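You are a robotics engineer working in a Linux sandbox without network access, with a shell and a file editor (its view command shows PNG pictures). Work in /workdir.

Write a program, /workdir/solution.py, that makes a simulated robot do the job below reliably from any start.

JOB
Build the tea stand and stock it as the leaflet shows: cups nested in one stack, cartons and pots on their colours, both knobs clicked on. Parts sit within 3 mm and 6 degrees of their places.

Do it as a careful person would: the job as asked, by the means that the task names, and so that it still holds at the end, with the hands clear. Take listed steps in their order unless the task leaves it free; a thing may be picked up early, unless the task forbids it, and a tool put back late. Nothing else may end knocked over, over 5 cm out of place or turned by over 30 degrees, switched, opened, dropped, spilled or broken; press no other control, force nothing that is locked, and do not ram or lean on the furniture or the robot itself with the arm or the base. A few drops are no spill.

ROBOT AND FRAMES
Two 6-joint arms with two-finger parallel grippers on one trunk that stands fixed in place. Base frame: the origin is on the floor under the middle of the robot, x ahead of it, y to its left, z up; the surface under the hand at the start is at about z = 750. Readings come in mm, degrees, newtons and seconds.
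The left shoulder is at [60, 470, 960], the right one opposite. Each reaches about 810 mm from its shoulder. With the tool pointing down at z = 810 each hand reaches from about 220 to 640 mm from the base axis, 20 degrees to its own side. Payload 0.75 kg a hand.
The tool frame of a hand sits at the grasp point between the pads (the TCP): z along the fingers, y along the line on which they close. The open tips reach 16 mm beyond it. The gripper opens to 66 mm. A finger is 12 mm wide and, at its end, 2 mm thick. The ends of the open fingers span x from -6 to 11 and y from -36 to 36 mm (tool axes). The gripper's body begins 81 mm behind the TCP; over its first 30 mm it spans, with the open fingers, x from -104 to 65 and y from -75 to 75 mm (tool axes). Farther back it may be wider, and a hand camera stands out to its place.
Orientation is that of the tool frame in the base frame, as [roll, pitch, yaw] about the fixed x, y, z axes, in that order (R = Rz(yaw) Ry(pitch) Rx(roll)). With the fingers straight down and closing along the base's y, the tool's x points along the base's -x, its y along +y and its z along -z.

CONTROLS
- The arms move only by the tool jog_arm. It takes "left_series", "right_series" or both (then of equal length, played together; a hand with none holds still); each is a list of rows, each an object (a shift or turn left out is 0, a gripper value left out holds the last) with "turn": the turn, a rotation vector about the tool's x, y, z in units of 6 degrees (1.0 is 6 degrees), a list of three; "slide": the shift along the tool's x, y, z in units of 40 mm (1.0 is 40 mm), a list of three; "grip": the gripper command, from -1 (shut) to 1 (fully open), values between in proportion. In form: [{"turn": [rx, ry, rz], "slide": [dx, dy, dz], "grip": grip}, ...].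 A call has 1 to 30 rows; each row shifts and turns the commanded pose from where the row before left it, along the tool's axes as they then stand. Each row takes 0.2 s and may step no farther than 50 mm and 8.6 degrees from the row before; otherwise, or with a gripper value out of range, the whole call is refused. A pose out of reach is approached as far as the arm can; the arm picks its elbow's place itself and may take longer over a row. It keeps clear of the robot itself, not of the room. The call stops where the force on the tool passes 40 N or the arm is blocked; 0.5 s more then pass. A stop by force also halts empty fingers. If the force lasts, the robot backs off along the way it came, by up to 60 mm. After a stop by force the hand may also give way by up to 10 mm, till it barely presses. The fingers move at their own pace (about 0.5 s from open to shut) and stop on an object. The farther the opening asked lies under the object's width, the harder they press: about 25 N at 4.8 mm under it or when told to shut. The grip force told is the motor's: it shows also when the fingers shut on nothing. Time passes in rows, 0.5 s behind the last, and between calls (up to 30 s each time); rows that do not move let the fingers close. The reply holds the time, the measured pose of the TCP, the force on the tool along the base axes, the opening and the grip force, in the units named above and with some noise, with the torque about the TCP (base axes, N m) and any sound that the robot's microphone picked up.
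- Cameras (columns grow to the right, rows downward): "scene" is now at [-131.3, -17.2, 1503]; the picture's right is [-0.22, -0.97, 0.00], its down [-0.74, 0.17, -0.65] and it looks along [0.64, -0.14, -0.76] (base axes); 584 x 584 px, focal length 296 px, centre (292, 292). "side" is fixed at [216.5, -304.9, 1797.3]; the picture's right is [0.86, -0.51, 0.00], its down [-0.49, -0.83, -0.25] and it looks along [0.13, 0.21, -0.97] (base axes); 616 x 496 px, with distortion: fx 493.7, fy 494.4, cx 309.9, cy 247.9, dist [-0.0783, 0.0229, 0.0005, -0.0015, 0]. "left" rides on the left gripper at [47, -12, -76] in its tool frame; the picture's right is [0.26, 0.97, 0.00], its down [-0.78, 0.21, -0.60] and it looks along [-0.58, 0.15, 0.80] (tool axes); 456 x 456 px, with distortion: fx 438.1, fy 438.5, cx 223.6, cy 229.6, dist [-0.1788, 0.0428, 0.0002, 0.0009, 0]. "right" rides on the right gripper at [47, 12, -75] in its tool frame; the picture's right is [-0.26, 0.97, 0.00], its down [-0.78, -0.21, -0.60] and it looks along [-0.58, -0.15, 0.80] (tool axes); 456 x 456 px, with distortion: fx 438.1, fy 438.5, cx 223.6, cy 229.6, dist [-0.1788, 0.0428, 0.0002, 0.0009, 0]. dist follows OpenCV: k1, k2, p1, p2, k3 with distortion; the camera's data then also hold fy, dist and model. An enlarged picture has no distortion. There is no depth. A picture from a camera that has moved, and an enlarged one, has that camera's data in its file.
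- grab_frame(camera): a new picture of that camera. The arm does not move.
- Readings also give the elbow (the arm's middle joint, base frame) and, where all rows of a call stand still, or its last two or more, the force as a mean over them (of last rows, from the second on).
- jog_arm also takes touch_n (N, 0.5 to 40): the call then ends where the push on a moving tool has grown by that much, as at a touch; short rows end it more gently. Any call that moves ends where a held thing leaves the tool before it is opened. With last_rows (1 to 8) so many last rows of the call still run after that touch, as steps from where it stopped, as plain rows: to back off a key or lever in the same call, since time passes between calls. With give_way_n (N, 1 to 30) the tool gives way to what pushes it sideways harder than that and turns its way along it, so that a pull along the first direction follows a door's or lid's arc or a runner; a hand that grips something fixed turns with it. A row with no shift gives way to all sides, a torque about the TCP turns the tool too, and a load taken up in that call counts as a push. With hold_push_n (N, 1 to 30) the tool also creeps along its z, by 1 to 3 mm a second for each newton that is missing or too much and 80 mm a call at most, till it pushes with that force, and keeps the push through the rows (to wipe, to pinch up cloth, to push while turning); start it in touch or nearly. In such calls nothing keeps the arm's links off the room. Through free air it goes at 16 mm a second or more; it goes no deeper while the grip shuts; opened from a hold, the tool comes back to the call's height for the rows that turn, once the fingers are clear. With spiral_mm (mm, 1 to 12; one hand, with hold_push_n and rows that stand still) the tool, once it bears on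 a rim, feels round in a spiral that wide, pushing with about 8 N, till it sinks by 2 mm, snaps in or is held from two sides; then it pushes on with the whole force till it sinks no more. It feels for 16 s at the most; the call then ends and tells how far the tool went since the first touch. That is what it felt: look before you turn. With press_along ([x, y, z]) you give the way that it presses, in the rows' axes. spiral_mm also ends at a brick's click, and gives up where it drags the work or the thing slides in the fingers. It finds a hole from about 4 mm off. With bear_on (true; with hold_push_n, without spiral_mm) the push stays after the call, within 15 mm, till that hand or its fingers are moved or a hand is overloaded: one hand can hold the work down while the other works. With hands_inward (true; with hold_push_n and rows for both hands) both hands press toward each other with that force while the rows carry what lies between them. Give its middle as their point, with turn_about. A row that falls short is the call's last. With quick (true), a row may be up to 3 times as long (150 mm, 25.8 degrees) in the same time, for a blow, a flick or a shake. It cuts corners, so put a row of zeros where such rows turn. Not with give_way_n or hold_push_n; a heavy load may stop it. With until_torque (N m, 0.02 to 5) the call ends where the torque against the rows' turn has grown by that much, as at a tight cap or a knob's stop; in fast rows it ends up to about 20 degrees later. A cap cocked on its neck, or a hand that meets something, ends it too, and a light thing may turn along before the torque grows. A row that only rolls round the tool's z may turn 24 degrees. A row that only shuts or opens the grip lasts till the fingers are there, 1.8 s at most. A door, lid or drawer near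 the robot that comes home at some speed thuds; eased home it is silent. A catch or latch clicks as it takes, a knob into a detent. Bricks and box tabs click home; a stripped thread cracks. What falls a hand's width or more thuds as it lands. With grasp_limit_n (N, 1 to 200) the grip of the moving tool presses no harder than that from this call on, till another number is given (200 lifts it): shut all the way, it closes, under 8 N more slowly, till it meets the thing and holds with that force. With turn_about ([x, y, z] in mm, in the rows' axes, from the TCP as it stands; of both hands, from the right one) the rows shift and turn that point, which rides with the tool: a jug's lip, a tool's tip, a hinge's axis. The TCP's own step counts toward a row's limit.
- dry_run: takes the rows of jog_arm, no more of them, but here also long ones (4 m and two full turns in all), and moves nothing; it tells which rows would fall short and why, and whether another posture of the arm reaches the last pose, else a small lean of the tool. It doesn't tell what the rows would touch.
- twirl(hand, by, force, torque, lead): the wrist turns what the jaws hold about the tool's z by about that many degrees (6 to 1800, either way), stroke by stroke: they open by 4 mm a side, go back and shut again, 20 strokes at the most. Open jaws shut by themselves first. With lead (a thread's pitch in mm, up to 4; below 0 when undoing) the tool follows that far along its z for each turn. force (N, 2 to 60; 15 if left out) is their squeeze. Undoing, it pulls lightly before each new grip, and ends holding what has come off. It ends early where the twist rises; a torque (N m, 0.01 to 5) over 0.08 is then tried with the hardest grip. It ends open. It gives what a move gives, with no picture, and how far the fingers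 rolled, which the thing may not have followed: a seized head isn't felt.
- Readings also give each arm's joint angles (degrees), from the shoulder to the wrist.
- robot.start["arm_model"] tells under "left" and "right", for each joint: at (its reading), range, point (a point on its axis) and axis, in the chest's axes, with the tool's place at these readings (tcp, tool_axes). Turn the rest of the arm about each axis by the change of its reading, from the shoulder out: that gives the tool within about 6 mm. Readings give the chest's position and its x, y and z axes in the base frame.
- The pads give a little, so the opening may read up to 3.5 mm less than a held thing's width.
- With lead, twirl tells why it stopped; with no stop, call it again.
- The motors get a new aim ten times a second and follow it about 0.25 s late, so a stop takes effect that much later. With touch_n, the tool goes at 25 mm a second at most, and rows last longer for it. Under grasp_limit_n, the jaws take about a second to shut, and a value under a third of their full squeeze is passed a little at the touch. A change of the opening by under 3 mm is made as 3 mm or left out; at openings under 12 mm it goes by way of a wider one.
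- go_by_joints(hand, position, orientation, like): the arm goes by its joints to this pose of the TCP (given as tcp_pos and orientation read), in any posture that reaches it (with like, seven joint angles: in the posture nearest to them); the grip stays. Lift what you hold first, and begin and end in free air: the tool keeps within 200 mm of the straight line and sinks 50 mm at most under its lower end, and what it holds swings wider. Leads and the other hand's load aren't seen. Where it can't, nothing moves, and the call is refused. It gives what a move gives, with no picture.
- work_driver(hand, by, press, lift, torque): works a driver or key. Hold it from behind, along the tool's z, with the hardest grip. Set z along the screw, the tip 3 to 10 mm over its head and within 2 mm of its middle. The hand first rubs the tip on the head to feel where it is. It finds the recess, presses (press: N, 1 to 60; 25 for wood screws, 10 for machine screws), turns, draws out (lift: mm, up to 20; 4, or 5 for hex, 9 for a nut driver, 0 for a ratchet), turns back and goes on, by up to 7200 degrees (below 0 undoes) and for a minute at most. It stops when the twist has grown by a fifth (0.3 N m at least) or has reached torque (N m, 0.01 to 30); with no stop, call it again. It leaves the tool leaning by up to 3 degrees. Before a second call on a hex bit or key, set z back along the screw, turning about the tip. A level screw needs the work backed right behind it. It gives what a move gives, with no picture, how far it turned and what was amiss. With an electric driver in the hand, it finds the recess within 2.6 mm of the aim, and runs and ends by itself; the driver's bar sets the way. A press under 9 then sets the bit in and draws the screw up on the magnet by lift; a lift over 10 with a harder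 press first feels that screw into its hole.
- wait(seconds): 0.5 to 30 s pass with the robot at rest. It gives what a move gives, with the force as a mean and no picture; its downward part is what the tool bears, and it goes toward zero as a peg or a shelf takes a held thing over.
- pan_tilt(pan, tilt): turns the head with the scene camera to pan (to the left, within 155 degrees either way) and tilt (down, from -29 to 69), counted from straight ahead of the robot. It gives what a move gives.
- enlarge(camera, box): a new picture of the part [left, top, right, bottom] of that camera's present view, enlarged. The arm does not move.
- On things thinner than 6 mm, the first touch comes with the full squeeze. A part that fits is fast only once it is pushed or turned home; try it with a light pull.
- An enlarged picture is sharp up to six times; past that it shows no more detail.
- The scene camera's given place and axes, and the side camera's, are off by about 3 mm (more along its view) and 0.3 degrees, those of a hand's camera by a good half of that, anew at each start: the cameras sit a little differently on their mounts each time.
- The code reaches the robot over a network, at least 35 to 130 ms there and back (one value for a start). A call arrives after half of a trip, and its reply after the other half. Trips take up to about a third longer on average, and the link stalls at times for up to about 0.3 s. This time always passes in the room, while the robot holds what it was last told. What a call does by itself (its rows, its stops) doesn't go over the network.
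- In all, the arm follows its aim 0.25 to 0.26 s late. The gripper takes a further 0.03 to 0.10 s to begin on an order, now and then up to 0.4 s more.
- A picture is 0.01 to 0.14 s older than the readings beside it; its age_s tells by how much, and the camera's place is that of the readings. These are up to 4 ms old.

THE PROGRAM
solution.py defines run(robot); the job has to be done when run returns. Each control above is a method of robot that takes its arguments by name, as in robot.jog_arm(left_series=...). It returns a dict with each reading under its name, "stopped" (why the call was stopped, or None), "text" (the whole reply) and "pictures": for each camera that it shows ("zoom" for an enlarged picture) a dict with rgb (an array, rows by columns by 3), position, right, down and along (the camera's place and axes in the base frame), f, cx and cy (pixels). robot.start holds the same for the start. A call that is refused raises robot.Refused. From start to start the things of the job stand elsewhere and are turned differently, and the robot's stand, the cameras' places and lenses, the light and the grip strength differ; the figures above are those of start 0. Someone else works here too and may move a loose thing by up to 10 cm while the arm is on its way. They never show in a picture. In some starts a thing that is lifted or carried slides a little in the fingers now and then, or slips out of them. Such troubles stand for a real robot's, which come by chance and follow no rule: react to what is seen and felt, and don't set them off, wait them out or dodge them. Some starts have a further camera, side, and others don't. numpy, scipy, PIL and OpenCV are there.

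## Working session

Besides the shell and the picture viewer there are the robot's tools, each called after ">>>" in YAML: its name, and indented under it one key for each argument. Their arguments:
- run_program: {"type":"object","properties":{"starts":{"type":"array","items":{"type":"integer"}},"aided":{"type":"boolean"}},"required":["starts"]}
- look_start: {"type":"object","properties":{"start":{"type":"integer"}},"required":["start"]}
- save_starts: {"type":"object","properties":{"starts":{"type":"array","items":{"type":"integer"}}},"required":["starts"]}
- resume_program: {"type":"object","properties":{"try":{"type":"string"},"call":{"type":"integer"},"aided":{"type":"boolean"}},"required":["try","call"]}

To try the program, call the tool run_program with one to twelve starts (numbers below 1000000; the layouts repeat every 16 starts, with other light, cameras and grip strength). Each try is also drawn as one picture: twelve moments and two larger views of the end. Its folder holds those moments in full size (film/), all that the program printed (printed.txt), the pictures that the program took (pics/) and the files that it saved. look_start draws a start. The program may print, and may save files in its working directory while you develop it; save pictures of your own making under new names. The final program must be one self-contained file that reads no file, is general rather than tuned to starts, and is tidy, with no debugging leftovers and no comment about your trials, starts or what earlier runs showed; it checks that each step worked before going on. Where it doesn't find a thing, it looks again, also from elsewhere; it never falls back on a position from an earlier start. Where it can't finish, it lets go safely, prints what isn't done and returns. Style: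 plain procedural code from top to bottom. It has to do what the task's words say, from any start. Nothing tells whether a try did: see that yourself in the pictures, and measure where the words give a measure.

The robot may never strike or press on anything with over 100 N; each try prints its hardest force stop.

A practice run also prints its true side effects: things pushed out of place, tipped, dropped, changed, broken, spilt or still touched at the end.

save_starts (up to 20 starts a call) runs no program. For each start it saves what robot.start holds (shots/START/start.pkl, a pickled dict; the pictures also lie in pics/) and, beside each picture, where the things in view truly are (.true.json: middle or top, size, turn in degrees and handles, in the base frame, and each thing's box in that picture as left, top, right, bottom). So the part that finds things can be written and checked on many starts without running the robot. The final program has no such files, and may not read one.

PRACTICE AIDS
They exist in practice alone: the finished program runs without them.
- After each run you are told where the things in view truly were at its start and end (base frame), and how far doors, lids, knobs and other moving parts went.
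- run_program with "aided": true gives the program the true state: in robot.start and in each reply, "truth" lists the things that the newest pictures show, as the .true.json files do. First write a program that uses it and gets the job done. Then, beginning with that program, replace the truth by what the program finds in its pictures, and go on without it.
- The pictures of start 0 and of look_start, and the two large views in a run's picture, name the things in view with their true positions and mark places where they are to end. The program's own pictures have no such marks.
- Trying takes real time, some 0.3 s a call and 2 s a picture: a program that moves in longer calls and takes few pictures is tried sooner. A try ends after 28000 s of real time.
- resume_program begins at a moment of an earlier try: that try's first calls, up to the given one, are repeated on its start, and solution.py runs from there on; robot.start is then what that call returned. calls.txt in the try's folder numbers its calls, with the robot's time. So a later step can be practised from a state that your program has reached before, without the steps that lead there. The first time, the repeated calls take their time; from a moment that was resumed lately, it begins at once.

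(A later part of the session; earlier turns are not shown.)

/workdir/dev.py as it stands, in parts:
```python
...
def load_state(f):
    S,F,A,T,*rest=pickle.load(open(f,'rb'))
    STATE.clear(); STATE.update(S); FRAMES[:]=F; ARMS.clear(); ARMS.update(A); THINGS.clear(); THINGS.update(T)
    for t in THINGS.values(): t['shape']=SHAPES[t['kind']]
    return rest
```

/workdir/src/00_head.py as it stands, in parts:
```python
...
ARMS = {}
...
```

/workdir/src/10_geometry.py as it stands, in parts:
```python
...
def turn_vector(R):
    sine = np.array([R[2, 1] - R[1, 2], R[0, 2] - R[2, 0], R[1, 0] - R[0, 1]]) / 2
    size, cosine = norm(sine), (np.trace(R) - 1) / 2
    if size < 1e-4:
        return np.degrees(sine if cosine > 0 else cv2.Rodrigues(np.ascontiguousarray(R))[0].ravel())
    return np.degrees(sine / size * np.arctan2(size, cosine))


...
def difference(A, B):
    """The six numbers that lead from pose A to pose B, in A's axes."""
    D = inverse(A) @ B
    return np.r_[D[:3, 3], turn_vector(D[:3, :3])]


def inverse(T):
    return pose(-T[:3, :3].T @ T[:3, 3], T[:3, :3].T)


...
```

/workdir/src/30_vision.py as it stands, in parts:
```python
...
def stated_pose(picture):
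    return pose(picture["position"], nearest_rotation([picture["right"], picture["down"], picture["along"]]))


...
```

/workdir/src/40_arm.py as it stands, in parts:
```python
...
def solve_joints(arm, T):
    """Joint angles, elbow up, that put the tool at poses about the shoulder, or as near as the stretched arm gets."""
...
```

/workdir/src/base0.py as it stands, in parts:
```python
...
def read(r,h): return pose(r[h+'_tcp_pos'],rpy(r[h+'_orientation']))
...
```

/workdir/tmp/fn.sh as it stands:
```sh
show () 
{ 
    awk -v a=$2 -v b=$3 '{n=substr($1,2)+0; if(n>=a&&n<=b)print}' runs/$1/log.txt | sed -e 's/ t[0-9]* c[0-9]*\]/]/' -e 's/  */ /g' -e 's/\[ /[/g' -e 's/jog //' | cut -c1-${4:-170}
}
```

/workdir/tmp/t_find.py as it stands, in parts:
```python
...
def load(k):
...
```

```bash
cd /workdir; . tmp/fn.sh; show 031_start14 212 282
```

```text
[213] look 31 s0.97 l0.94 r0.90 corr 0.4 slip [-0.6 -0.6 0.4 -0.7 -0.6 -0.3] 0.92[186, 84, 43] at [0.89 -3.17 41.67 -1.35 -0.41 -0.42] 
[214] r 1 d [-2. -0.5 0.2] mv [-6.2 -2.5 -5.1] off [-2.2 -0.2 -1.2] w 5.5 F [-12 -8 0] [-2.33 4.36 36.55 0.29 0.34 0.12]
[215] r 1 d [4.1 2. -0.1] mv [3.7 3. -0.6] off [-2.6 0.8 -1.7] w 5.5 F [-16 -10 -1] [0.74 0.81 35.95 0.39 0.33 0.38]
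[216] r 1 d [0.5 -1. -0.1] mv [2.5 -0.8 -2.9] off [-0.7 1.1 -4.6] w 5.5 F [7 7 0] [0.35 -1.93 32.99 0.04 -0.1 -0.13]
[217] r 1 d [-3.1 -1.8 -15.4] mv [-2.1 -1.1 -9.1] off [0.3 1.8 1.8] w 5.5 F [-5 -3 2] [-0.88 0.36 23.94 0.32 0.04 -0.21]
[218] r 1 d [0.4 0.6 -3.8] mv [-0.4 0.1 -2.8] off [-0.5 1.3 2.8] w 5.5 F [-2 -1 2] [-0.79 0.92 21.12 0.52 0.06 -0.27]
[219] r 1 d [0.6 0.4 -3. ] mv [0.8 0.9 -4.3] off [-0.3 1.7 1.5] w 5.5 F [2 3 2] [0.34 -0.05 16.85 0.35 -0.25 -0.34]
[219] lower 17.0 True [0.34 -0.05 16.85 0.35 -0.25 -0.34]
[222] look 32 s0.93 l0.91 r0.87 corr 0.4 slip [0.1 0.1 -0.3 0. -0.1 -0. ] 0.87[93, 70, 49] at [1.86 -1.21 16.2 0.43 -0.37 -0.28] 
[223] r 1 d [-1.1 -1.4 -3.7] mv [-2.7 -2.9 -2.8] off [-0.5 1.8 2.5] w 5.5 F [2 2 1] [-1.38 1.57 13.45 0.59 -0.02 0.03]
[224] r 1 d [1.4 1.4 -1.6] mv [0.6 0.6 -3.3] off [-1.3 1. 0.8] w 5.5 F [-8 -5 2] [-0.76 0.91 10.15 0.49 -0.03 -0.1 ]
[225] r 1 d [0.4 0.4 -0. ] mv [0.3 0.2 -0.1] off [-1.4 0.9 0.8] w 5.5 F [-8 -6 2] [-0.48 0.6 10.06 0.5 -0.13 -0.1 ]
[226] r 1 d [0.3 0.2 -0. ] mv [1.2 0.6 -2.2] off [-0.6 1.2 -1.4] w 5.5 F [5 4 3] [0.23 -0.93 7.89 0.12 -0.26 -0.11]
[227] r 1 d [-0.8 -0.2 0. ] mv [0.2 0.1 -0.2] off [0.5 1.6 -1.7] w 5.5 F [10 8 2] [0.41 -1.2 7.71 0.03 -0.37 -0.23]
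[228] r 1 d [-0.8 -0.3 0. ] mv [-1.8 -0.9 0. ] off [-0.6 0.9 -1.6] w 5.5 F [-4 -2 1] [-0.77 1.04 7.75 0.59 -0.12 0.21]
[229] r 1 d [1. 0.7 -0. ] mv [1. 0.6 0.1] off [-0.6 0.8 -1.5] w 5.5 F [3 3 0] [0.01 -0.2 7.88 0.31 -0.34 0.14]
[229] lower 10.0 True [0.01 -0.2 7.88 0.31 -0.34 0.14]
[230] r 1 d [-1.5 -1. -6. ] mv [-0.6 -0.6 -1.8] off [0.3 1.2 2.8] w 5.5 F [1 1 3] [-0.61 0.47 6.07 0.41 -0.33 0.05]
[230] lower 5.5 True [-0.61 0.47 6.07 0.41 -0.33 0.05]
[231] r 1 d [-0. -0. -3.2] mv [0.2 -0.2 -1.3] off [0.5 1. 4.6] w 5.5 F [-2 -3 4] [-0.66 0.33 4.78 0.52 -0.52 -0.04]
[232] r 1 d [-0. -0. -2.6] mv [0.2 -0.2 -1.1] off [0.8 0.8 6.1] w 5.5 F [-5 -3 6] [-0.87 0.2 3.67 0.62 -0.51 -0.02]
[233] r 1 d [-0. -0. -2.5] mv [0.3 -0.1 -0.1] off [1.1 0.7 8.5] w 5.5 F [4 2 9] [-0.89 -0.18 3.59 0.53 -0.62 -0.15]
[233] lower -1.0 False [-0.89 -0.18 3.59 0.53 -0.62 -0.15]
[233] ENTER (0, 0) [-0.89 -0.18 3.59 0.53 -0.62 -0.15]
[234] r 1 d [0.1 0. 5. ] mv [0. 0. -0.1] off [1. 0.7 3.4] w 5.5 F [-2 -1 4] [-0.88 -0.18 3.49 0.53 -0.62 -0.15]
[237] look 33 s0.95 l0.92 r0.79 corr 0.1 slip [0.7 0.3 0.2 0.5 -1. 0.1] 0.81[116, 65, 34] at [1.58 -0.99 3.74 1.17 -1.63 0.05] 
[238] r 1 d [3.5 2.8 42.4] mv [-2.3 -1.9 20.1] off [-3.4 -2.4 -18.8] w 5.5 F [2 1 -5] [-1.03 1.77 23.88 1.83 -0.81 0.38]
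[239] r 1 d [-0.2 0.2 10.2] mv [0.4 0.2 10.7] off [-2.7 -2.4 -18.3] w 5.5 F [0 0 -6] [-0.76 1.25 34.6 1.75 -0.84 0.4 ]
[242] look 34 s0.95 l0.93 r0.91 corr 0.4 slip [-0.2 0.2 -0.9 0.2 -0.4 -0. ] 0.84[132, 47, 44] at [1.02 -0.11 33.99 2.06 -1.28 0.53] 
[243] r 1 d [-1.9 -0.1 -0.1] mv [-0.3 -0.9 3.8] off [0.6 -1.4 -14.2] w 5.5 F [17 12 -2] [-0.52 -2.15 37.75 -0.73 -0.49 0.13]
[244] r 1 d [-1.4 0.9 0.1] mv [-2.3 -1.3 1. ] off [-0.3 -3.7 -13.2] w 5.5 F [-4 -3 -5] [-2.33 0.93 38.76 0.14 0.07 -0.17]
[245] r 1 d [-2.2 -0.9 -20.9] mv [0.7 1.6 -4.6] off [2.5 -1.1 3. ] w 5.5 F [2 0 2] [-0.19 -0.32 34.15 -0.6 -0.49 -0.47]
[246] r 1 d [-0.4 -0.3 -7.7] mv [-0.3 0.1 -6.4] off [2.6 -0.7 4.3] w 5.5 F [1 0 4] [-0.1 0.05 27.74 -0.49 -0.47 -0.68]
[247] r 1 d [-0. 0. -4.8] mv [-1.1 -1.1 -8. ] off [1.5 -2. 1.2] w 5.5 F [-7 -6 1] [-1.64 1.61 19.76 0.06 -0.02 -0.67]
[248] r 1 d [0.8 0.9 -4.2] mv [1.3 1.9 -3.6] off [2. -1. 1.7] w 5.5 F [0 0 2] [0.68 -0.01 16.12 -0.33 -0.54 0.02]
[248] lower 17.0 True [0.68 -0.01 16.12 -0.33 -0.54 0.02]
[251] look 35 s0.95 l0.89 r0.88 corr 0.2 slip [-0.3 0.1 0.6 -0. 0.5 -0.1] 0.88[93, 67, 52] at [2.46 -1.64 16.33 -0.41 -0.1 -0.1 ] 
[252] r 1 d [-1.4 -1.8 -4.1] mv [-2.7 -2.8 -2.8] off [2.2 -0. 2.6] w 5.5 F [-3 -2 1] [-0.58 1.04 13.51 -0.36 0.19 -0.06]
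[253] r 1 d [1. 0.9 -1.6] mv [0.8 -0. -1.7] off [1.9 -0.9 2.5] w 5.5 F [-2 -1 2] [-0.57 0.13 11.81 -0.47 0.18 0.11]
[254] r 1 d [-0.1 0.3 -1.5] mv [0.3 0.2 -0.4] off [2.3 -1. 3.6] w 5.5 F [-2 -2 3] [-0.29 -0.25 11.43 -0.56 0.08 0.09]
[255] r 1 d [-0.2 0.1 -1.4] mv [0.1 0.3 -1.2] off [2.6 -0.8 3.8] w 5.5 F [-1 -1 3] [0.02 -0.41 10.23 -0.65 0.07 -0.04]
[255] lower 10.0 True [0.02 -0.41 10.23 -0.65 0.07 -0.04]
[256] r 1 d [-0.3 -0. -2.1] mv [0.3 0.5 -1.6] off [3.2 -0.3 4.3] w 5.5 F [1 1 3] [0.54 -0.79 8.64 -0.74 0.06 -0.06]
[257] r 1 d [-0.5 -0.4 -1.5] mv [0. -0.3 -0.7] off [3.7 -0.2 5.1] w 5.5 F [3 1 4] [0.31 -0.8 7.95 -0.74 -0.04 -0.07]
[258] r 1 d [-0.5 -0.2 -1.5] mv [0. 0.1 -0.2] off [4.2 0.1 6.4] w 5.5 F [-10 -8 4] [0.41 -0.73 7.74 -0.64 -0.03 0.05]
[259] r 1 d [-0.4 -0.3 -1.5] mv [-0.1 0. -0.1] off [4.6 0.3 7.7] w 5.5 F [-3 -2 4] [0.41 -0.63 7.64 -0.64 -0.03 0.05]
[259] lower 5.5 False [0.41 -0.63 7.64 -0.64 -0.03 0.05]
[259] ENTER (0, 0) [0.41 -0.63 7.64 -0.64 -0.03 0.05]
[260] r 1 d [0.1 0. 4.2] mv [-1.7 -0.4 -1. ] off [2.8 -0.2 2.6] w 5.5 F [-9 -6 2] [-0.27 1.56 6.68 -0.07 0.22 0.08]
[263] look 36 s0.95 l0.91 r0.81 corr 0.2 slip [1. -0.4 0.3 -0.6 -0.7 -0.1] 0.86[106, 65, 30] at [2.12 -0.05 6.66 -0.52 -0.54 0.07] 
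[264] r 1 d [3.3 2.9 21.6] mv [-2.9 -2.5 4.1] off [-1.8 -4.3 -14.9] w 5.5 F [-3 -1 -4] [-0.94 3.27 10.75 0.06 0.06 0.4 ]
[265] r 1 d [-0. 0.3 6.3] mv [-0.1 0.2 3.8] off [-1.9 -4.4 -17.5] w 5.5 F [-1 -1 -6] [-0.72 3.57 14.54 0.27 0.07 0.36]
[268] look 37 s0.95 l0.91 r0.84 corr 0.2 slip [0. -0.2 -0.2 -0.3 -0.3 0.1] 0.88[189, 84, 41] at [1.14 1.63 14.29 0.08 -0.19 0.53] 
[269] r 1 d [-2.3 -2.9 -13. ] mv [-0.6 -1.1 -0.2] off [1.3 -0.9 -5. ] w 5.5 F [8 7 0] [0.19 1.85 14.07 -0.4 -0.33 0.21]
[270] r 1 d [-1.7 -1.9 -10.5] mv [-0.7 -0.9 -4.2] off [2.3 0.1 1.4] w 5.5 F [-7 -5 1] [-0.89 2.85 9.92 -0.03 -0.09 0.18]
[271] r 1 d [1.5 0.7 -0. ] mv [2. 0.2 -0.6] off [2.8 -0.4 0.7] w 5.5 F [3 2 2] [-0.62 0.19 9.27 -0.81 -0.16 0.12]
[272] r 1 d [-0.7 0.3 0. ] mv [-0.1 0.2 -0.2] off [3.5 -0.6 0.5] w 5.5 F [-2 -2 2] [-0.42 0.38 9.06 -0.71 -0.15 0.14]
[272] lower 10.0 True [-0.42 0.38 9.06 -0.71 -0.15 0.14]
[273] r 1 d [-0.8 -0.2 -3.8] mv [0. -0.2 -1.9] off [4.3 -0.5 2.4] w 5.5 F [2 2 4] [-0.55 0.28 7.18 -0.8 -0.26 0. ]
[274] r 1 d [-0.3 0.4 -1.5] mv [-0.5 0.1 -0.2] off [4.1 -0.8 3.7] w 5.5 F [2 0 3] [-0.38 1.04 6.96 -0.49 -0.33 -0.14]
[275] r 1 d [0.3 0.2 -1.5] mv [0.1 -0.1 -0.5] off [3.9 -1.1 4.7] w 5.5 F [-8 -6 3] [-0.41 1.01 6.46 -0.38 -0.42 -0.22]
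[276] r 1 d [0.2 0.2 -1.3] mv [-0.1 -0.3 -1.3] off [3.6 -1.6 4.7] w 5.5 F [-4 -4 4] [-0.79 1.18 5.14 -0.29 -0.31 -0.2 ]
[276] lower 5.5 True [-0.79 1.18 5.14 -0.29 -0.31 -0.2 ]
[277] r 1 d [0.1 0.1 -2.8] mv [0.4 -0.3 -1.5] off [3.9 -2. 5.9] w 5.5 F [-1 -2 6] [-1.09 0.78 3.64 -0.29 -0.31 -0.31]
[278] r 1 d [-0. 0. -2.5] mv [0.3 -0. -0.1] off [4.2 -2. 8.3] w 5.5 F [0 -1 8] [-1.01 0.39 3.55 -0.38 -0.42 -0.33]
[279] r 1 d [-0.1 -0. -2.5] mv [0.2 -0.1 -0. ] off [4.5 -2.1 10.8] w 5.5 F [-3 -4 10] [-1.11 0.18 3.55 -0.38 -0.42 -0.33]
[279] lower -1.0 False [-1.11 0.18 3.55 -0.38 -0.42 -0.33]
[279] ENTER (0, 0.7) [-1.11 0.18 3.55 -0.38 -0.42 -0.33]
[280] r 1 d [0.1 0.1 7.3] mv [0.2 -0.1 -0.1] off [4.5 -2.3 3.4] w 5.5 F [2 1 7] [-1.13 -0.02 3.46 -0.37 -0.52 -0.43]
```

```bash
cd /workdir; export OMP_NUM_THREADS=1; ls runs/031_start0/pics | sed -n '60,70p'; sed -n '156,164p' runs/031_start0/calls.txt | cut -c1-200; cat runs/031_start0/pics/$(ls runs/031_start0/pics | grep right.json | sed -n 5p); python - <<'E'
exec(open('dev.py').read())
import json
for run in ('031_start0','031_start14','031_start3'):
  for tag in ('0a','01','02'):
    try: calls=load_state('runs/%s/cp_%s.pkl'%(run,tag))[0]
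    except: continue
    for h,arm in ARMS.items():
        fs=[f for f in sorted(glob.glob('runs/%s/pics/*%s.json'%(run,h))) if int(os.path.basename(f).split('_')[0])<=calls]
        p=json.load(open(fs[-1]))
        print(run,tag,calls,h,os.path.basename(fs[-1]),difference(arm['reading'],stated_pose(p)@inverse(arm['mount'])))
E
```

```text
098_zoom.png
099_zoom.json
099_zoom.png
100_right.json
100_right.png
103_zoom.json
103_zoom.png
104_zoom.json
104_zoom.png
105_right.json
105_right.png
156 186.0 s jog_arm
157 186.9 s jog_arm
158 187.6 s jog_arm
159 187.7 s enlarge
160 187.7 s enlarge
161 187.8 s grab_frame
162 189.4 s jog_arm
163 190.2 s jog_arm
164 190.9 s jog_arm
{"position": [396.8, -468.5, 1176.1], "right": [0.972, 0.2101, 0.1052], "down": [0.2248, -0.9618, -0.1564], "along": [0.0684, 0.1756, -0.9821], "f": 438.1, "cx": 223.6, "cy": 229.6, "fy": 438.5, "dist": [-0.1788, 0.0428, 0.0002, 0.0009, 0], "model": "radial", "age_s": 0.051}031_start0 0a 37 left 027_left.json [-1.   -0.25  1.52 -0.    0.28 -0.05]
031_start0 0a 37 right 036_right.json [-124.38  -15.36   -7.77  -13.07   -9.2   121.12]
031_start0 01 272 left 027_left.json [-0.9   0.65  2.66  0.07  0.45 -0.32]
031_start0 01 272 right 271_right.json [-3.91 -2.98 26.04  2.33 -0.98 -0.29]
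031_start0 02 405 left 027_left.json [-0.9   0.65  2.66  0.07  0.45 -0.32]
031_start0 02 405 right 404_right.json [-1.77 -2.   30.93  1.66 -0.95 -0.22]
031_start14 0a 35 left 025_left.json [-1.21  1.69  0.59  0.12  0.3  -0.6 ]
031_start14 0a 35 right 035_right.json [-120.63  -21.22  -10.59   -8.66   -0.55  108.86]
031_start14 01 364 left 025_left.json [-1.    2.34  0.67  0.02  0.41 -0.76]
031_start14 01 364 right 362_right.json [ 0.5  -2.5   3.87 -1.25 -1.54 -0.1 ]
031_start3 0a 34 left 025_left.json [-2.45  1.87  0.56 -0.05  0.1   0.  ]
031_start3 0a 34 right 033_right.json [-118.49   37.55   14.49   12.36   -1.72   72.12]
031_start3 01 193 left 188_left.json [16.86  1.65 32.97 -0.39 -1.31  0.05]
031_start3 01 193 right 038_right.json [-1.41 -3.92  1.52  0.06  0.31  0.35]
031_start3 02 345 left 336_left.json [ 1.48  1.88 20.66 -0.47 -0.04  0.25]
031_start3 02 345 right 038_right.json [-1.39 -4.    1.58 -0.04  0.31  0.35]
```

```bash
cd /workdir; . tmp/fn.sh; ls runs/031_start0/pics | grep json | sed -n '30,75p' | tr '\n' ' '; echo; sed -n '262,275p' runs/031_start0/calls.txt | tr '\n' ';'; echo; show 031_start0 258 272; head -c 1500 runs/031_start0/calls.txt | tail -c 600
```

```text
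098_zoom.json 099_zoom.json 100_right.json 103_zoom.json 104_zoom.json 105_right.json 115_zoom.json 116_zoom.json 117_right.json 120_zoom.json 121_zoom.json 122_right.json 132_zoom.json 133_zoom.json 134_right.json 139_zoom.json 140_zoom.json 141_right.json 148_zoom.json 149_zoom.json 150_right.json 157_zoom.json 158_zoom.json 159_right.json 173_zoom.json 174_zoom.json 175_right.json 181_zoom.json 182_zoom.json 183_right.json 198_zoom.json 199_zoom.json 200_right.json 205_zoom.json 206_zoom.json 207_right.json 225_zoom.json 226_zoom.json 227_right.json 231_zoom.json 232_zoom.json 233_right.json 246_zoom.json 247_zoom.json 248_right.json 252_zoom.json 
262 258.9 s jog_arm;263 258.9 s enlarge;264 259.0 s enlarge;265 259.0 s grab_frame;266 261.0 s jog_arm;267 262.6 s jog_arm;268 263.4 s jog_arm;269 263.4 s enlarge;270 263.4 s enlarge;271 263.5 s grab_frame;272 265.6 s wait;273 266.7 s jog_arm;274 267.6 s jog_arm;275 270.9 s jog_arm;
[258] r 1 d [0. 0.5 -1.5] mv [1.7 1.2 -0.7] off [2.9 0.4 6.3] w 5.2 F [3 2 3] [0.14 -2.34 6.82 0.63 -0.42 -0.23]
[259] r 1 d [-1.5 -0.8 -1.3] mv [0.1 0.5 -4.3] off [4.5 1.7 3.3] w 5.1 F [4 3 3] [0.75 -2.41 2.53 0.63 -0.52 -0.24]
[259] lower 5.5 True [0.75 -2.41 2.53 0.63 -0.52 -0.24]
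[260] r 1 d [-0.8 -0.3 -2.5] mv [-0.7 -0.4 -2.3] off [4.6 1.5 3.5] w 5.1 F [-11 -8 2] [0.17 -1.45 0.22 0.93 -0.3 -0.16]
[261] r 1 d [-0. 0. -1.3] mv [-0. -0.1 -0.6] off [4.6 1.4 4.2] w 5.1 F [-12 -8 3] [0.15 -1.36 -0.38 1.03 -0.4 -0.26]
[262] r 1 d [-0.1 -0. -1.3] mv [-0. 0. -0.1] off [4.7 1.4 5.3] w 5.1 F [0 -1 5] [0.15 -1.35 -0.48 1.03 -0.4 -0.26]
[262] lower -1.0 True [0.15 -1.35 -0.48 1.03 -0.4 -0.26]
[262] ENTER (-0.7, -0.4) [0.15 -1.35 -0.48 1.03 -0.4 -0.26]
[265] look 33 s0.95 l0.90 r0.88 corr 0.4 slip [-0.1 -0.4 0.4 -0.6 0.2 0.3] 0.89[159, 60, 50] at [-0.4 -0.12 -0.18 0.44 -0.12 0.09] 
[265] SEAT True
[265] release [-0.4 -0.12 -0.18 0.44 -0.12 0.09]
[267] r 1 d [2.7 2.5 46.9] mv [-3.1 -1.7 27.4] off [-2.4 -2.9 -16.8] w 16.1 F [0 0 -6] 
[268] r 1 d [-0.7 -0.1 9. ] mv [0.5 0. 8.5] off [-1.2 -2.7 -17.3] w 16.1 F [1 0 -5] 
[271] look 34 s0.95 l0.89 r0.94 corr 0.2 
[271] CARRY True
[271] SITS near wall True [-0.39 -1. -0.05 -0.94 -0.08 0.03]
[271] FILL 0 wall True
[272] CHECKPOINT 01
[272] PLAN wall far wall right cost 0.2 at [0. 0. 42.] w6 along [0.01 -0. -1. ]

50 99.6 s jog_arm
51 100.4 s jog_arm
52 101.1 s jog_arm
53 101.9 s jog_arm
54 102.0 s enlarge
55 102.0 s enlarge
56 102.1 s grab_frame
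57 103.6 s jog_arm
58 104.3 s jog_arm
59 105.1 s jog_arm
60 105.8 s jog_arm
61 106.6 s jog_arm
62 107.4 s jog_arm
63 108.1 s jog_arm
64 109.6 s jog_arm
65 110.9 s jog_arm
66 111.9 s jog_arm
67 114.0 s jog_arm
68 119.4 s jog_arm
69 121.1 s jog_arm
70 121.2 s enlarge
71 121.2 s enlarge
72 121.3 s grab_frame
73 122.8 s jog_arm
74 123.5 s jog_arm
75 124.5 s jog_arm
76 125.3 s jog_arm
77 126.1 s jog_arm
78 126.8 s jog_arm
79 127.6 s jog_arm
80 128.3 s jog_arm
81 12
```

```bash
cd /workdir; export OMP_NUM_THREADS=1; cat > tmp/t_creep.py <<'E'
exec(open('dev.py').read())
import json,re
run=sys.argv[1]
load_state('runs/%s/cp_0a.pkl'%run)
M=pickle.load(open('runs/%s/moves.pkl'%run,'rb'))
calls=[l.split() for l in open('runs/%s/calls.txt'%run)]
pc=[int(c[0]) for c in calls if c[-1] in('enlarge','grab_frame')]
fs=[f for f in sorted(glob.glob('runs/%s/pics/*.json'%run),key=lambda f:int(os.path.basename(f).split('_')[0])) if not os.path.basename(f).startswith('000')]
print(len(pc),len(fs))
pic=dict(zip(pc,fs))
jl=[int(l.split()[0][1:]) for l in open('runs/%s/log.txt'%run) if '    jog ' in l]
for i,(n,m) in enumerate(zip(jl,M)):
    f=pic.get(n+3,'')
    if f.endswith(m[0]+'.json') and n+1 in pic and 100<n<420 and i+1<len(M):
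        T=stated_pose(json.load(open(f)))@inverse(ARMS[m[0]]['mount'])
        print(n,m[0],'creep',T[:3,3]-m[3][:3,3],'last d',m[2][:3,3]-m[1][:3,3],'dq',solve_joints(ARMS[m[0]],inverse(m[7])@T)-m[4])
E
python tmp/t_creep.py 031_start0; python tmp/t_creep.py 031_start14 | head -14
```

```text
241 241
102 right creep [-0.36  0.34 -0.05] last d [0.17 0.84 7.22] dq [ 0.04 -0.04  0.1  -0.02 -0.03  0.02]
113 right creep [-0.16  0.22 -0.38] last d [ 0.08 -0.07  5.08] dq [ 0.02 -0.01  0.1   0.01 -0.14  0.01]
119 right creep [-0.5   0.24 -0.04] last d [ 0.1   0.86 10.08] dq [ 0.04 -0.06  0.14 -0.05 -0.06  0.04]
127 right creep [-2.1  -0.61 -0.86] last d [ -0.57  -0.5  -59.94] dq [ 0.16 -0.16  0.46  0.01 -0.22  0.21]
136 right creep [-2.08 -0.96  0.03] last d [ 0.1   0.14 -2.39] dq [ 0.14 -0.31  0.54 -0.   -0.23  0.19]
150 right creep [-2.22 -0.48 -0.6 ] last d [ -0.29  -0.19 -29.99] dq [ 0.08 -0.6   1.25  0.03 -0.68  0.15]
158 right creep [-2.3  -0.98 -0.24] last d [ 0.71  0.67 -1.62] dq [ 0.08 -0.61  1.23 -0.07 -0.56  0.04]
174 right creep [-2.24 -1.2  -0.  ] last d [0.06 0.07 4.35] dq [ 0.05 -0.63  1.22 -0.04 -0.51  0.06]
180 right creep [-1.95 -0.93  1.08] last d [-0.92 -0.12  3.65] dq [ 0.04 -0.6   0.94  0.01 -0.26  0.02]
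199 right creep [-2.42 -0.81 -0.3 ] last d [0.07 0.08 4.72] dq [ 0.08 -0.55  1.13  0.01 -0.48  0.14]
205 right creep [-2.3  -0.66 -0.04] last d [-0.74 -0.12  3.68] dq [ 0.09 -0.64  1.24  0.   -0.61  0.04]
219 right creep [-2.15 -0.74 -0.39] last d [0.06 0.07 3.98] dq [ 0.08 -0.49  1.02 -0.01 -0.43  0.06]
225 right creep [-1.96 -0.93  0.05] last d [-0.62 -0.06  4.08] dq [ 0.06 -0.59  1.13 -0.04 -0.51  0.06]
241 right creep [-2.18 -0.78 -0.02] last d [0.07 0.09 4.71] dq [ 0.07 -0.67  1.29 -0.01 -0.64  0.05]
247 right creep [-2.07 -0.76  0.53] last d [-0.65 -0.19  3.79] dq [ 0.09 -0.68  1.21 -0.07 -0.54  0.14]
262 right creep [-2.34 -0.84 -0.35] last d [-0.09 -0.02 -1.29] dq [ 0.09 -0.6   1.25 -0.04 -0.57  0.1 ]
268 right creep [-2.52 -0.82  0.29] last d [-0.69 -0.08  8.95] dq [ 0.09 -0.7   1.31 -0.01 -0.47  0.13]
276 right creep [-1.96 -0.61 -0.48] last d [ -0.3   -0.23 -36.16] dq [ 0.12 -0.25  0.54  0.01 -0.27  0.08]
285 right creep [-2.32 -0.68 -0.21] last d [-0.51 -0.63 -2.86] dq [ 0.15 -0.28  0.56  0.01 -0.21  0.14]
301 right creep [-1.95 -0.67 -0.64] last d [ -0.26  -0.17 -29.98] dq [ 0.1  -0.29  0.65 -0.02 -0.34  0.1 ]
310 right creep [-2.   -0.64 -0.28] last d [ 0.64  1.01 -4.1 ] dq [ 0.09 -0.32  0.64  0.02 -0.31  0.07]
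322 right creep [-2.32 -0.99 -0.04] last d [0.04 0.07 3.76] dq [ 0.1  -0.42  0.78 -0.02 -0.35  0.11]
327 right creep [-1.78 -0.75  0.01] last d [-0.67 -0.06  7.64] dq [ 0.08 -0.27  0.51 -0.03 -0.14  0.08]
347 right creep [-2.22 -0.9  -0.31] last d [0.04 0.07 3.83] dq [ 0.09 -0.34  0.7   0.   -0.31  0.05]
352 right creep [-1.99 -0.78 -0.07] last d [-0.68 -0.19  6.79] dq [ 0.08 -0.36  0.68  0.01 -0.32  0.06]
368 right creep [-2.35 -1.1  -0.15] last d [0.05 0.08 4.51] dq [ 0.09 -0.39  0.77  0.   -0.31  0.11]
373 right creep [-2.48 -0.75 -0.13] last d [-0.6  -0.24  6.73] dq [ 0.13 -0.37  0.71  0.   -0.26  0.15]
395 right creep [-1.99 -1.    0.11] last d [0.13 0.18 7.59] dq [ 0.07 -0.38  0.69 -0.   -0.28  0.07]
401 right creep [-2.32 -0.53  0.2 ] last d [-0.49 -0.26  8.05] dq [ 0.13 -0.4   0.69  0.02 -0.27  0.1 ]
409 right creep [-0.45  0.14 -1.45] last d [ -0.33  -0.08 -29.99] dq [ 0.03 -0.09  0.46 -0.01 -0.39 -0.02]
193 193
106 right creep [-0.04  0.26  0.09] last d [ 0.04 -0.08  4.75] dq [-0.   -0.03  0.04  0.16 -0.04 -0.19]
111 right creep [0.29 0.13 0.21] last d [-0.21 -0.49  7.87] dq [ 0.01  0.01 -0.1   0.09  0.11 -0.15]
121 right creep [ 0.47 -0.04  0.48] last d [ 0.05 -0.09  5.44] dq [ 0.01 -0.01 -0.1   0.03  0.07 -0.06]
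126 right creep [ 0.13 -0.15  0.06] last d [-0.25 -0.57  9.67] dq [-0.03  0.03 -0.08  0.14  0.09 -0.12]
137 right creep [ 0.21 -0.08 -0.16] last d [ 0.05 -0.1   5.7 ] dq [-0.01  0.07 -0.12  0.11  0.12 -0.1 ]
142 right creep [ 0.21 -0.05  0.43] last d [-0.26 -0.55  9.61] dq [ 0.01 -0.02 -0.08 -0.02  0.13  0.  ]
152 right creep [ 0.41 -0.51  0.08] last d [ 0.05 -0.13  5.33] dq [-0.05  0.05 -0.12  0.07  0.03 -0.16]
157 right creep [ 0.4  -0.29  0.2 ] last d [-0.24 -0.63  9.02] dq [-0.02  0.04 -0.14  0.01  0.1  -0.06]
170 right creep [ 0.46 -0.02  0.07] last d [ 0.12 -0.18  8.2 ] dq [ 0.01  0.04 -0.09  0.04  0.01 -0.03]
176 right creep [ 0.25 -0.12  0.15] last d [-0.21 -0.39  9.03] dq [-0.04  0.01 -0.05  0.16  0.01 -0.15]
184 right creep [ 1.12  1.81 -0.8 ] last d [ -0.88   0.36 -59.8 ] dq [-0.02  0.43 -0.54  0.13  0.14 -0.03]
195 right creep [ 1.41  1.77 -0.43] last d [ 0.14  0.5  -2.15] dq [-0.07  0.44 -0.66  0.17  0.34 -0.17]
210 right creep [ 1.3   1.47 -0.49] last d [ -0.23   0.14 -29.96] dq [-0.01  0.66 -1.15  0.13  0.55  0.09]
```

```bash
cd /workdir; export OMP_NUM_THREADS=1; cat > tmp/t_creep2.py <<'E'
exec(open('dev.py').read())
import json,re
for run in sys.argv[1:]:
  load_state('runs/%s/cp_0a.pkl'%run)
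  M=pickle.load(open('runs/%s/moves.pkl'%run,'rb'))
  calls=[l.split() for l in open('runs/%s/calls.txt'%run)]
  pc=[int(c[0]) for c in calls if c[-1] in('enlarge','grab_frame')]
  fs=[f for f in sorted(glob.glob('runs/%s/pics/*.json'%run),key=lambda f:int(os.path.basename(f).split('_')[0])) if not os.path.basename(f).startswith('000')]
  pic=dict(zip(pc,fs))
  jl=[int(l.split()[0][1:]) for l in open('runs/%s/log.txt'%run) if '    jog ' in l]
  for hand in ARMS:
    P=[]
    for n,m in zip(jl,M):
      for k in (1,2,3):
        f=pic.get(n+k)
        if f is None: break
        if f.endswith(hand+'.json') and m[0]==hand: P.append((m[3],stated_pose(json.load(open(f)))))
    if len(P)<8: continue
    A=np.vstack([np.c_[T[:3,:3],np.eye(3)] for T,C in P]); b=np.concatenate([C[:3,3]-T[:3,3] for T,C in P])
    x=np.linalg.lstsq(A,b,rcond=None)[0]; r=(b-A@x).reshape(-1,3)
    x3=np.linalg.lstsq(A[:,:3],b,rcond=None)[0]; r3=(b-A[:,:3]@x3).reshape(-1,3)
    b2=np.concatenate([turn_vector(C[:3,:3]@(T@ARMS[hand]['mount'])[:3,:3].T) for T,C in P]); y=np.linalg.lstsq(A,b2,rcond=None)[0]
    print(run,hand,len(P),'mount',x[:3],'world',x[3:],'res',r.std(0),'without',r3.std(0),'rot',y,(b2-A@y).reshape(-1,3).std(0))
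E
python tmp/t_creep2.py 031_start0 031_start3 031_start9 031_start14; grep -n "grab_frame\|keys" src/e[1-9].py src/base0.py | head
```

```text
031_start0 right 80 mount [ 47.16  12.5  -75.53] world [-0.77 -1.14 -0.59] res [0.17 0.18 0.33] without [0.24 0.28 0.33] rot [-0.03 -0.01  0.03 -0.04 -0.    0.03] [0.04 0.04 0.03]
031_start3 left 46 mount [ 47.19 -12.39 -75.43] world [ 0.46 -1.07  0.24] res [0.25 0.21 0.51] without [0.47 0.41 0.57] rot [-0.01  0.02 -0.06 -0.03 -0.04 -0.03] [0.07 0.06 0.05]
031_start3 right 51 mount [ 47.06  12.5  -75.48] world [ 0.99  0.52 -0.54] res [0.21 0.17 0.42] without [0.36 0.51 0.44] rot [-0.    0.04 -0.01  0.   -0.02 -0.01] [0.06 0.06 0.05]
031_start9 left 51 mount [ 47.2  -12.4  -75.34] world [-0.95 -0.34  0.36] res [0.16 0.19 0.46] without [0.26 0.48 0.51] rot [-0.05  0.06 -0.03 -0.05 -0.06 -0.01] [0.06 0.07 0.05]
031_start9 right 47 mount [ 47.18  12.48 -75.43] world [ 0.41 -1.12 -0.6 ] res [0.19 0.18 0.42] without [0.45 0.38 0.49] rot [-0.05  0.07 -0.05 -0.03 -0.03 -0.06] [0.08 0.07 0.05]
031_start14 right 64 mount [ 47.22  12.47 -75.39] world [ 0.07  1.31 -0.28] res [0.16 0.16 0.39] without [0.58 0.3  0.46] rot [-0.08 -0.1  -0.08 -0.05  0.07 -0.08] [0.04 0.04 0.04]
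src/e2.py:16:        p=robot.grab_frame(camera=c)['pictures'][c] if box is None else robot.enlarge(camera=c,box=box)['pictures']['zoom']
src/base0.py:39:    p=R.grab_frame(camera=c)['pictures'][c] if box is None else R.enlarge(camera=c,box=[int(b) for b in box])['pictures']['zoom']
```

```bash
cd /workdir; python - <<'E'
import cv2,numpy as np
ims=[cv2.imread(f) for f in ('runs/031_start6/v020.jpg','runs/031_start13/v014.jpg','runs/031_start9/v104.jpg')]
cv2.imwrite('tmp/a.png',np.vstack(ims))
E
```

```text
(no output)
```

View /workdir/tmp/a.png

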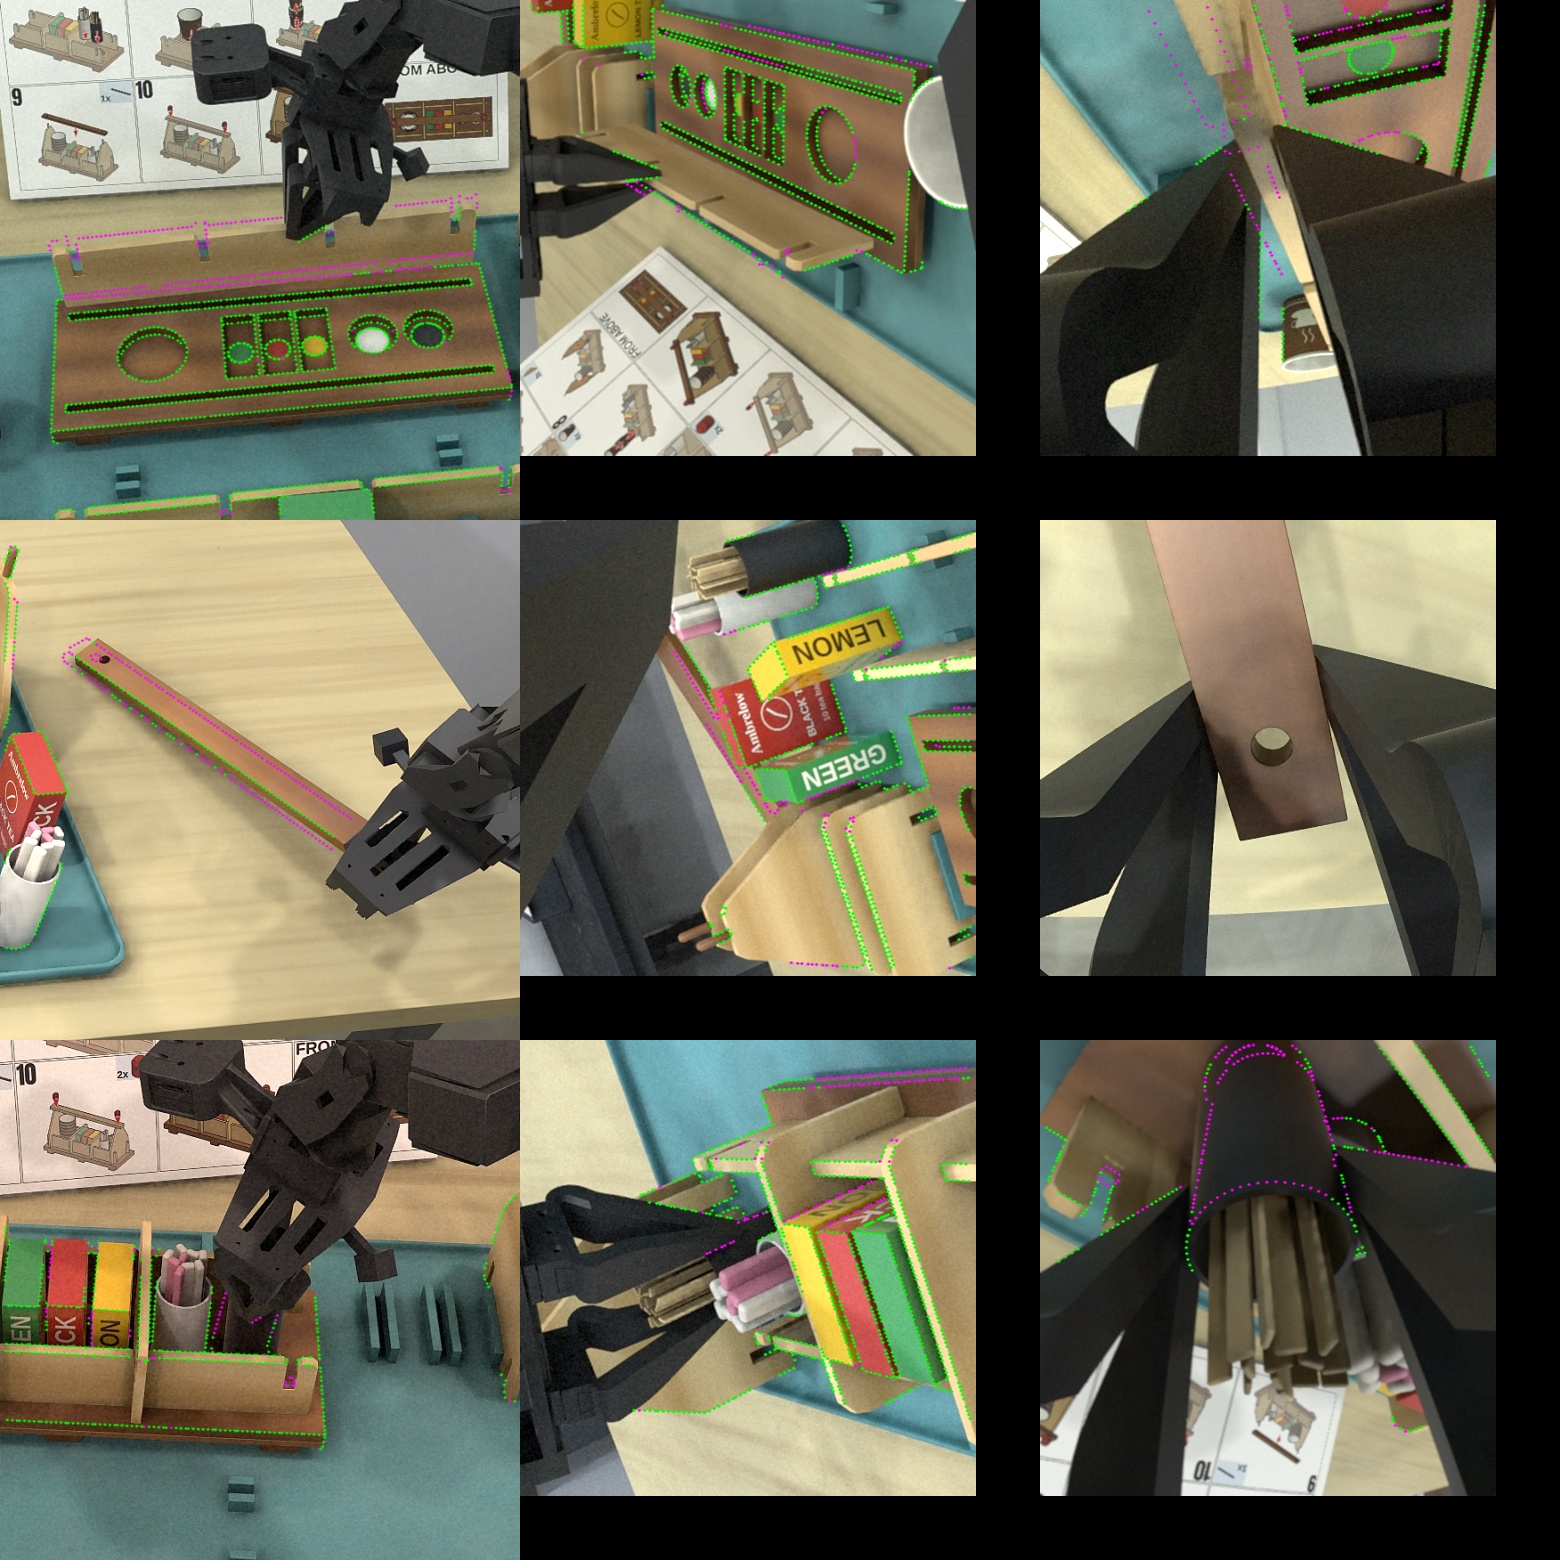

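```bash
cd /workdir; python - <<'E'
import cv2,numpy as np,glob,os
run='031_start14'
calls=[l.split() for l in open('runs/%s/calls.txt'%run)]
pc=[int(c[0]) for c in calls if c[-1] in('enlarge','grab_frame')]
fs=[f for f in sorted(glob.glob('runs/%s/pics/*.png'%run),key=lambda f:int(os.path.basename(f).split('_')[0])) if not os.path.basename(f).startswith('000')]
pic=dict(zip(pc,fs))
out=[]
for n in (220,235):
    a=cv2.imread(pic[n]); b=cv2.imread(pic[n+1]); print(a.shape,b.shape)
    g=lambda im:np.clip(im*(230/np.percentile(im,98)),0,255).astype(np.uint8)
    out.append(np.hstack([cv2.resize(g(a),(800,800),interpolation=cv2.INTER_CUBIC),cv2.resize(g(b),(800,800),interpolation=cv2.INTER_CUBIC)]))
cv2.imwrite('tmp/a.png',np.vstack(out))
E
```

```text
(584, 584, 3) (456, 456, 3)
(584, 584, 3) (456, 456, 3)
```

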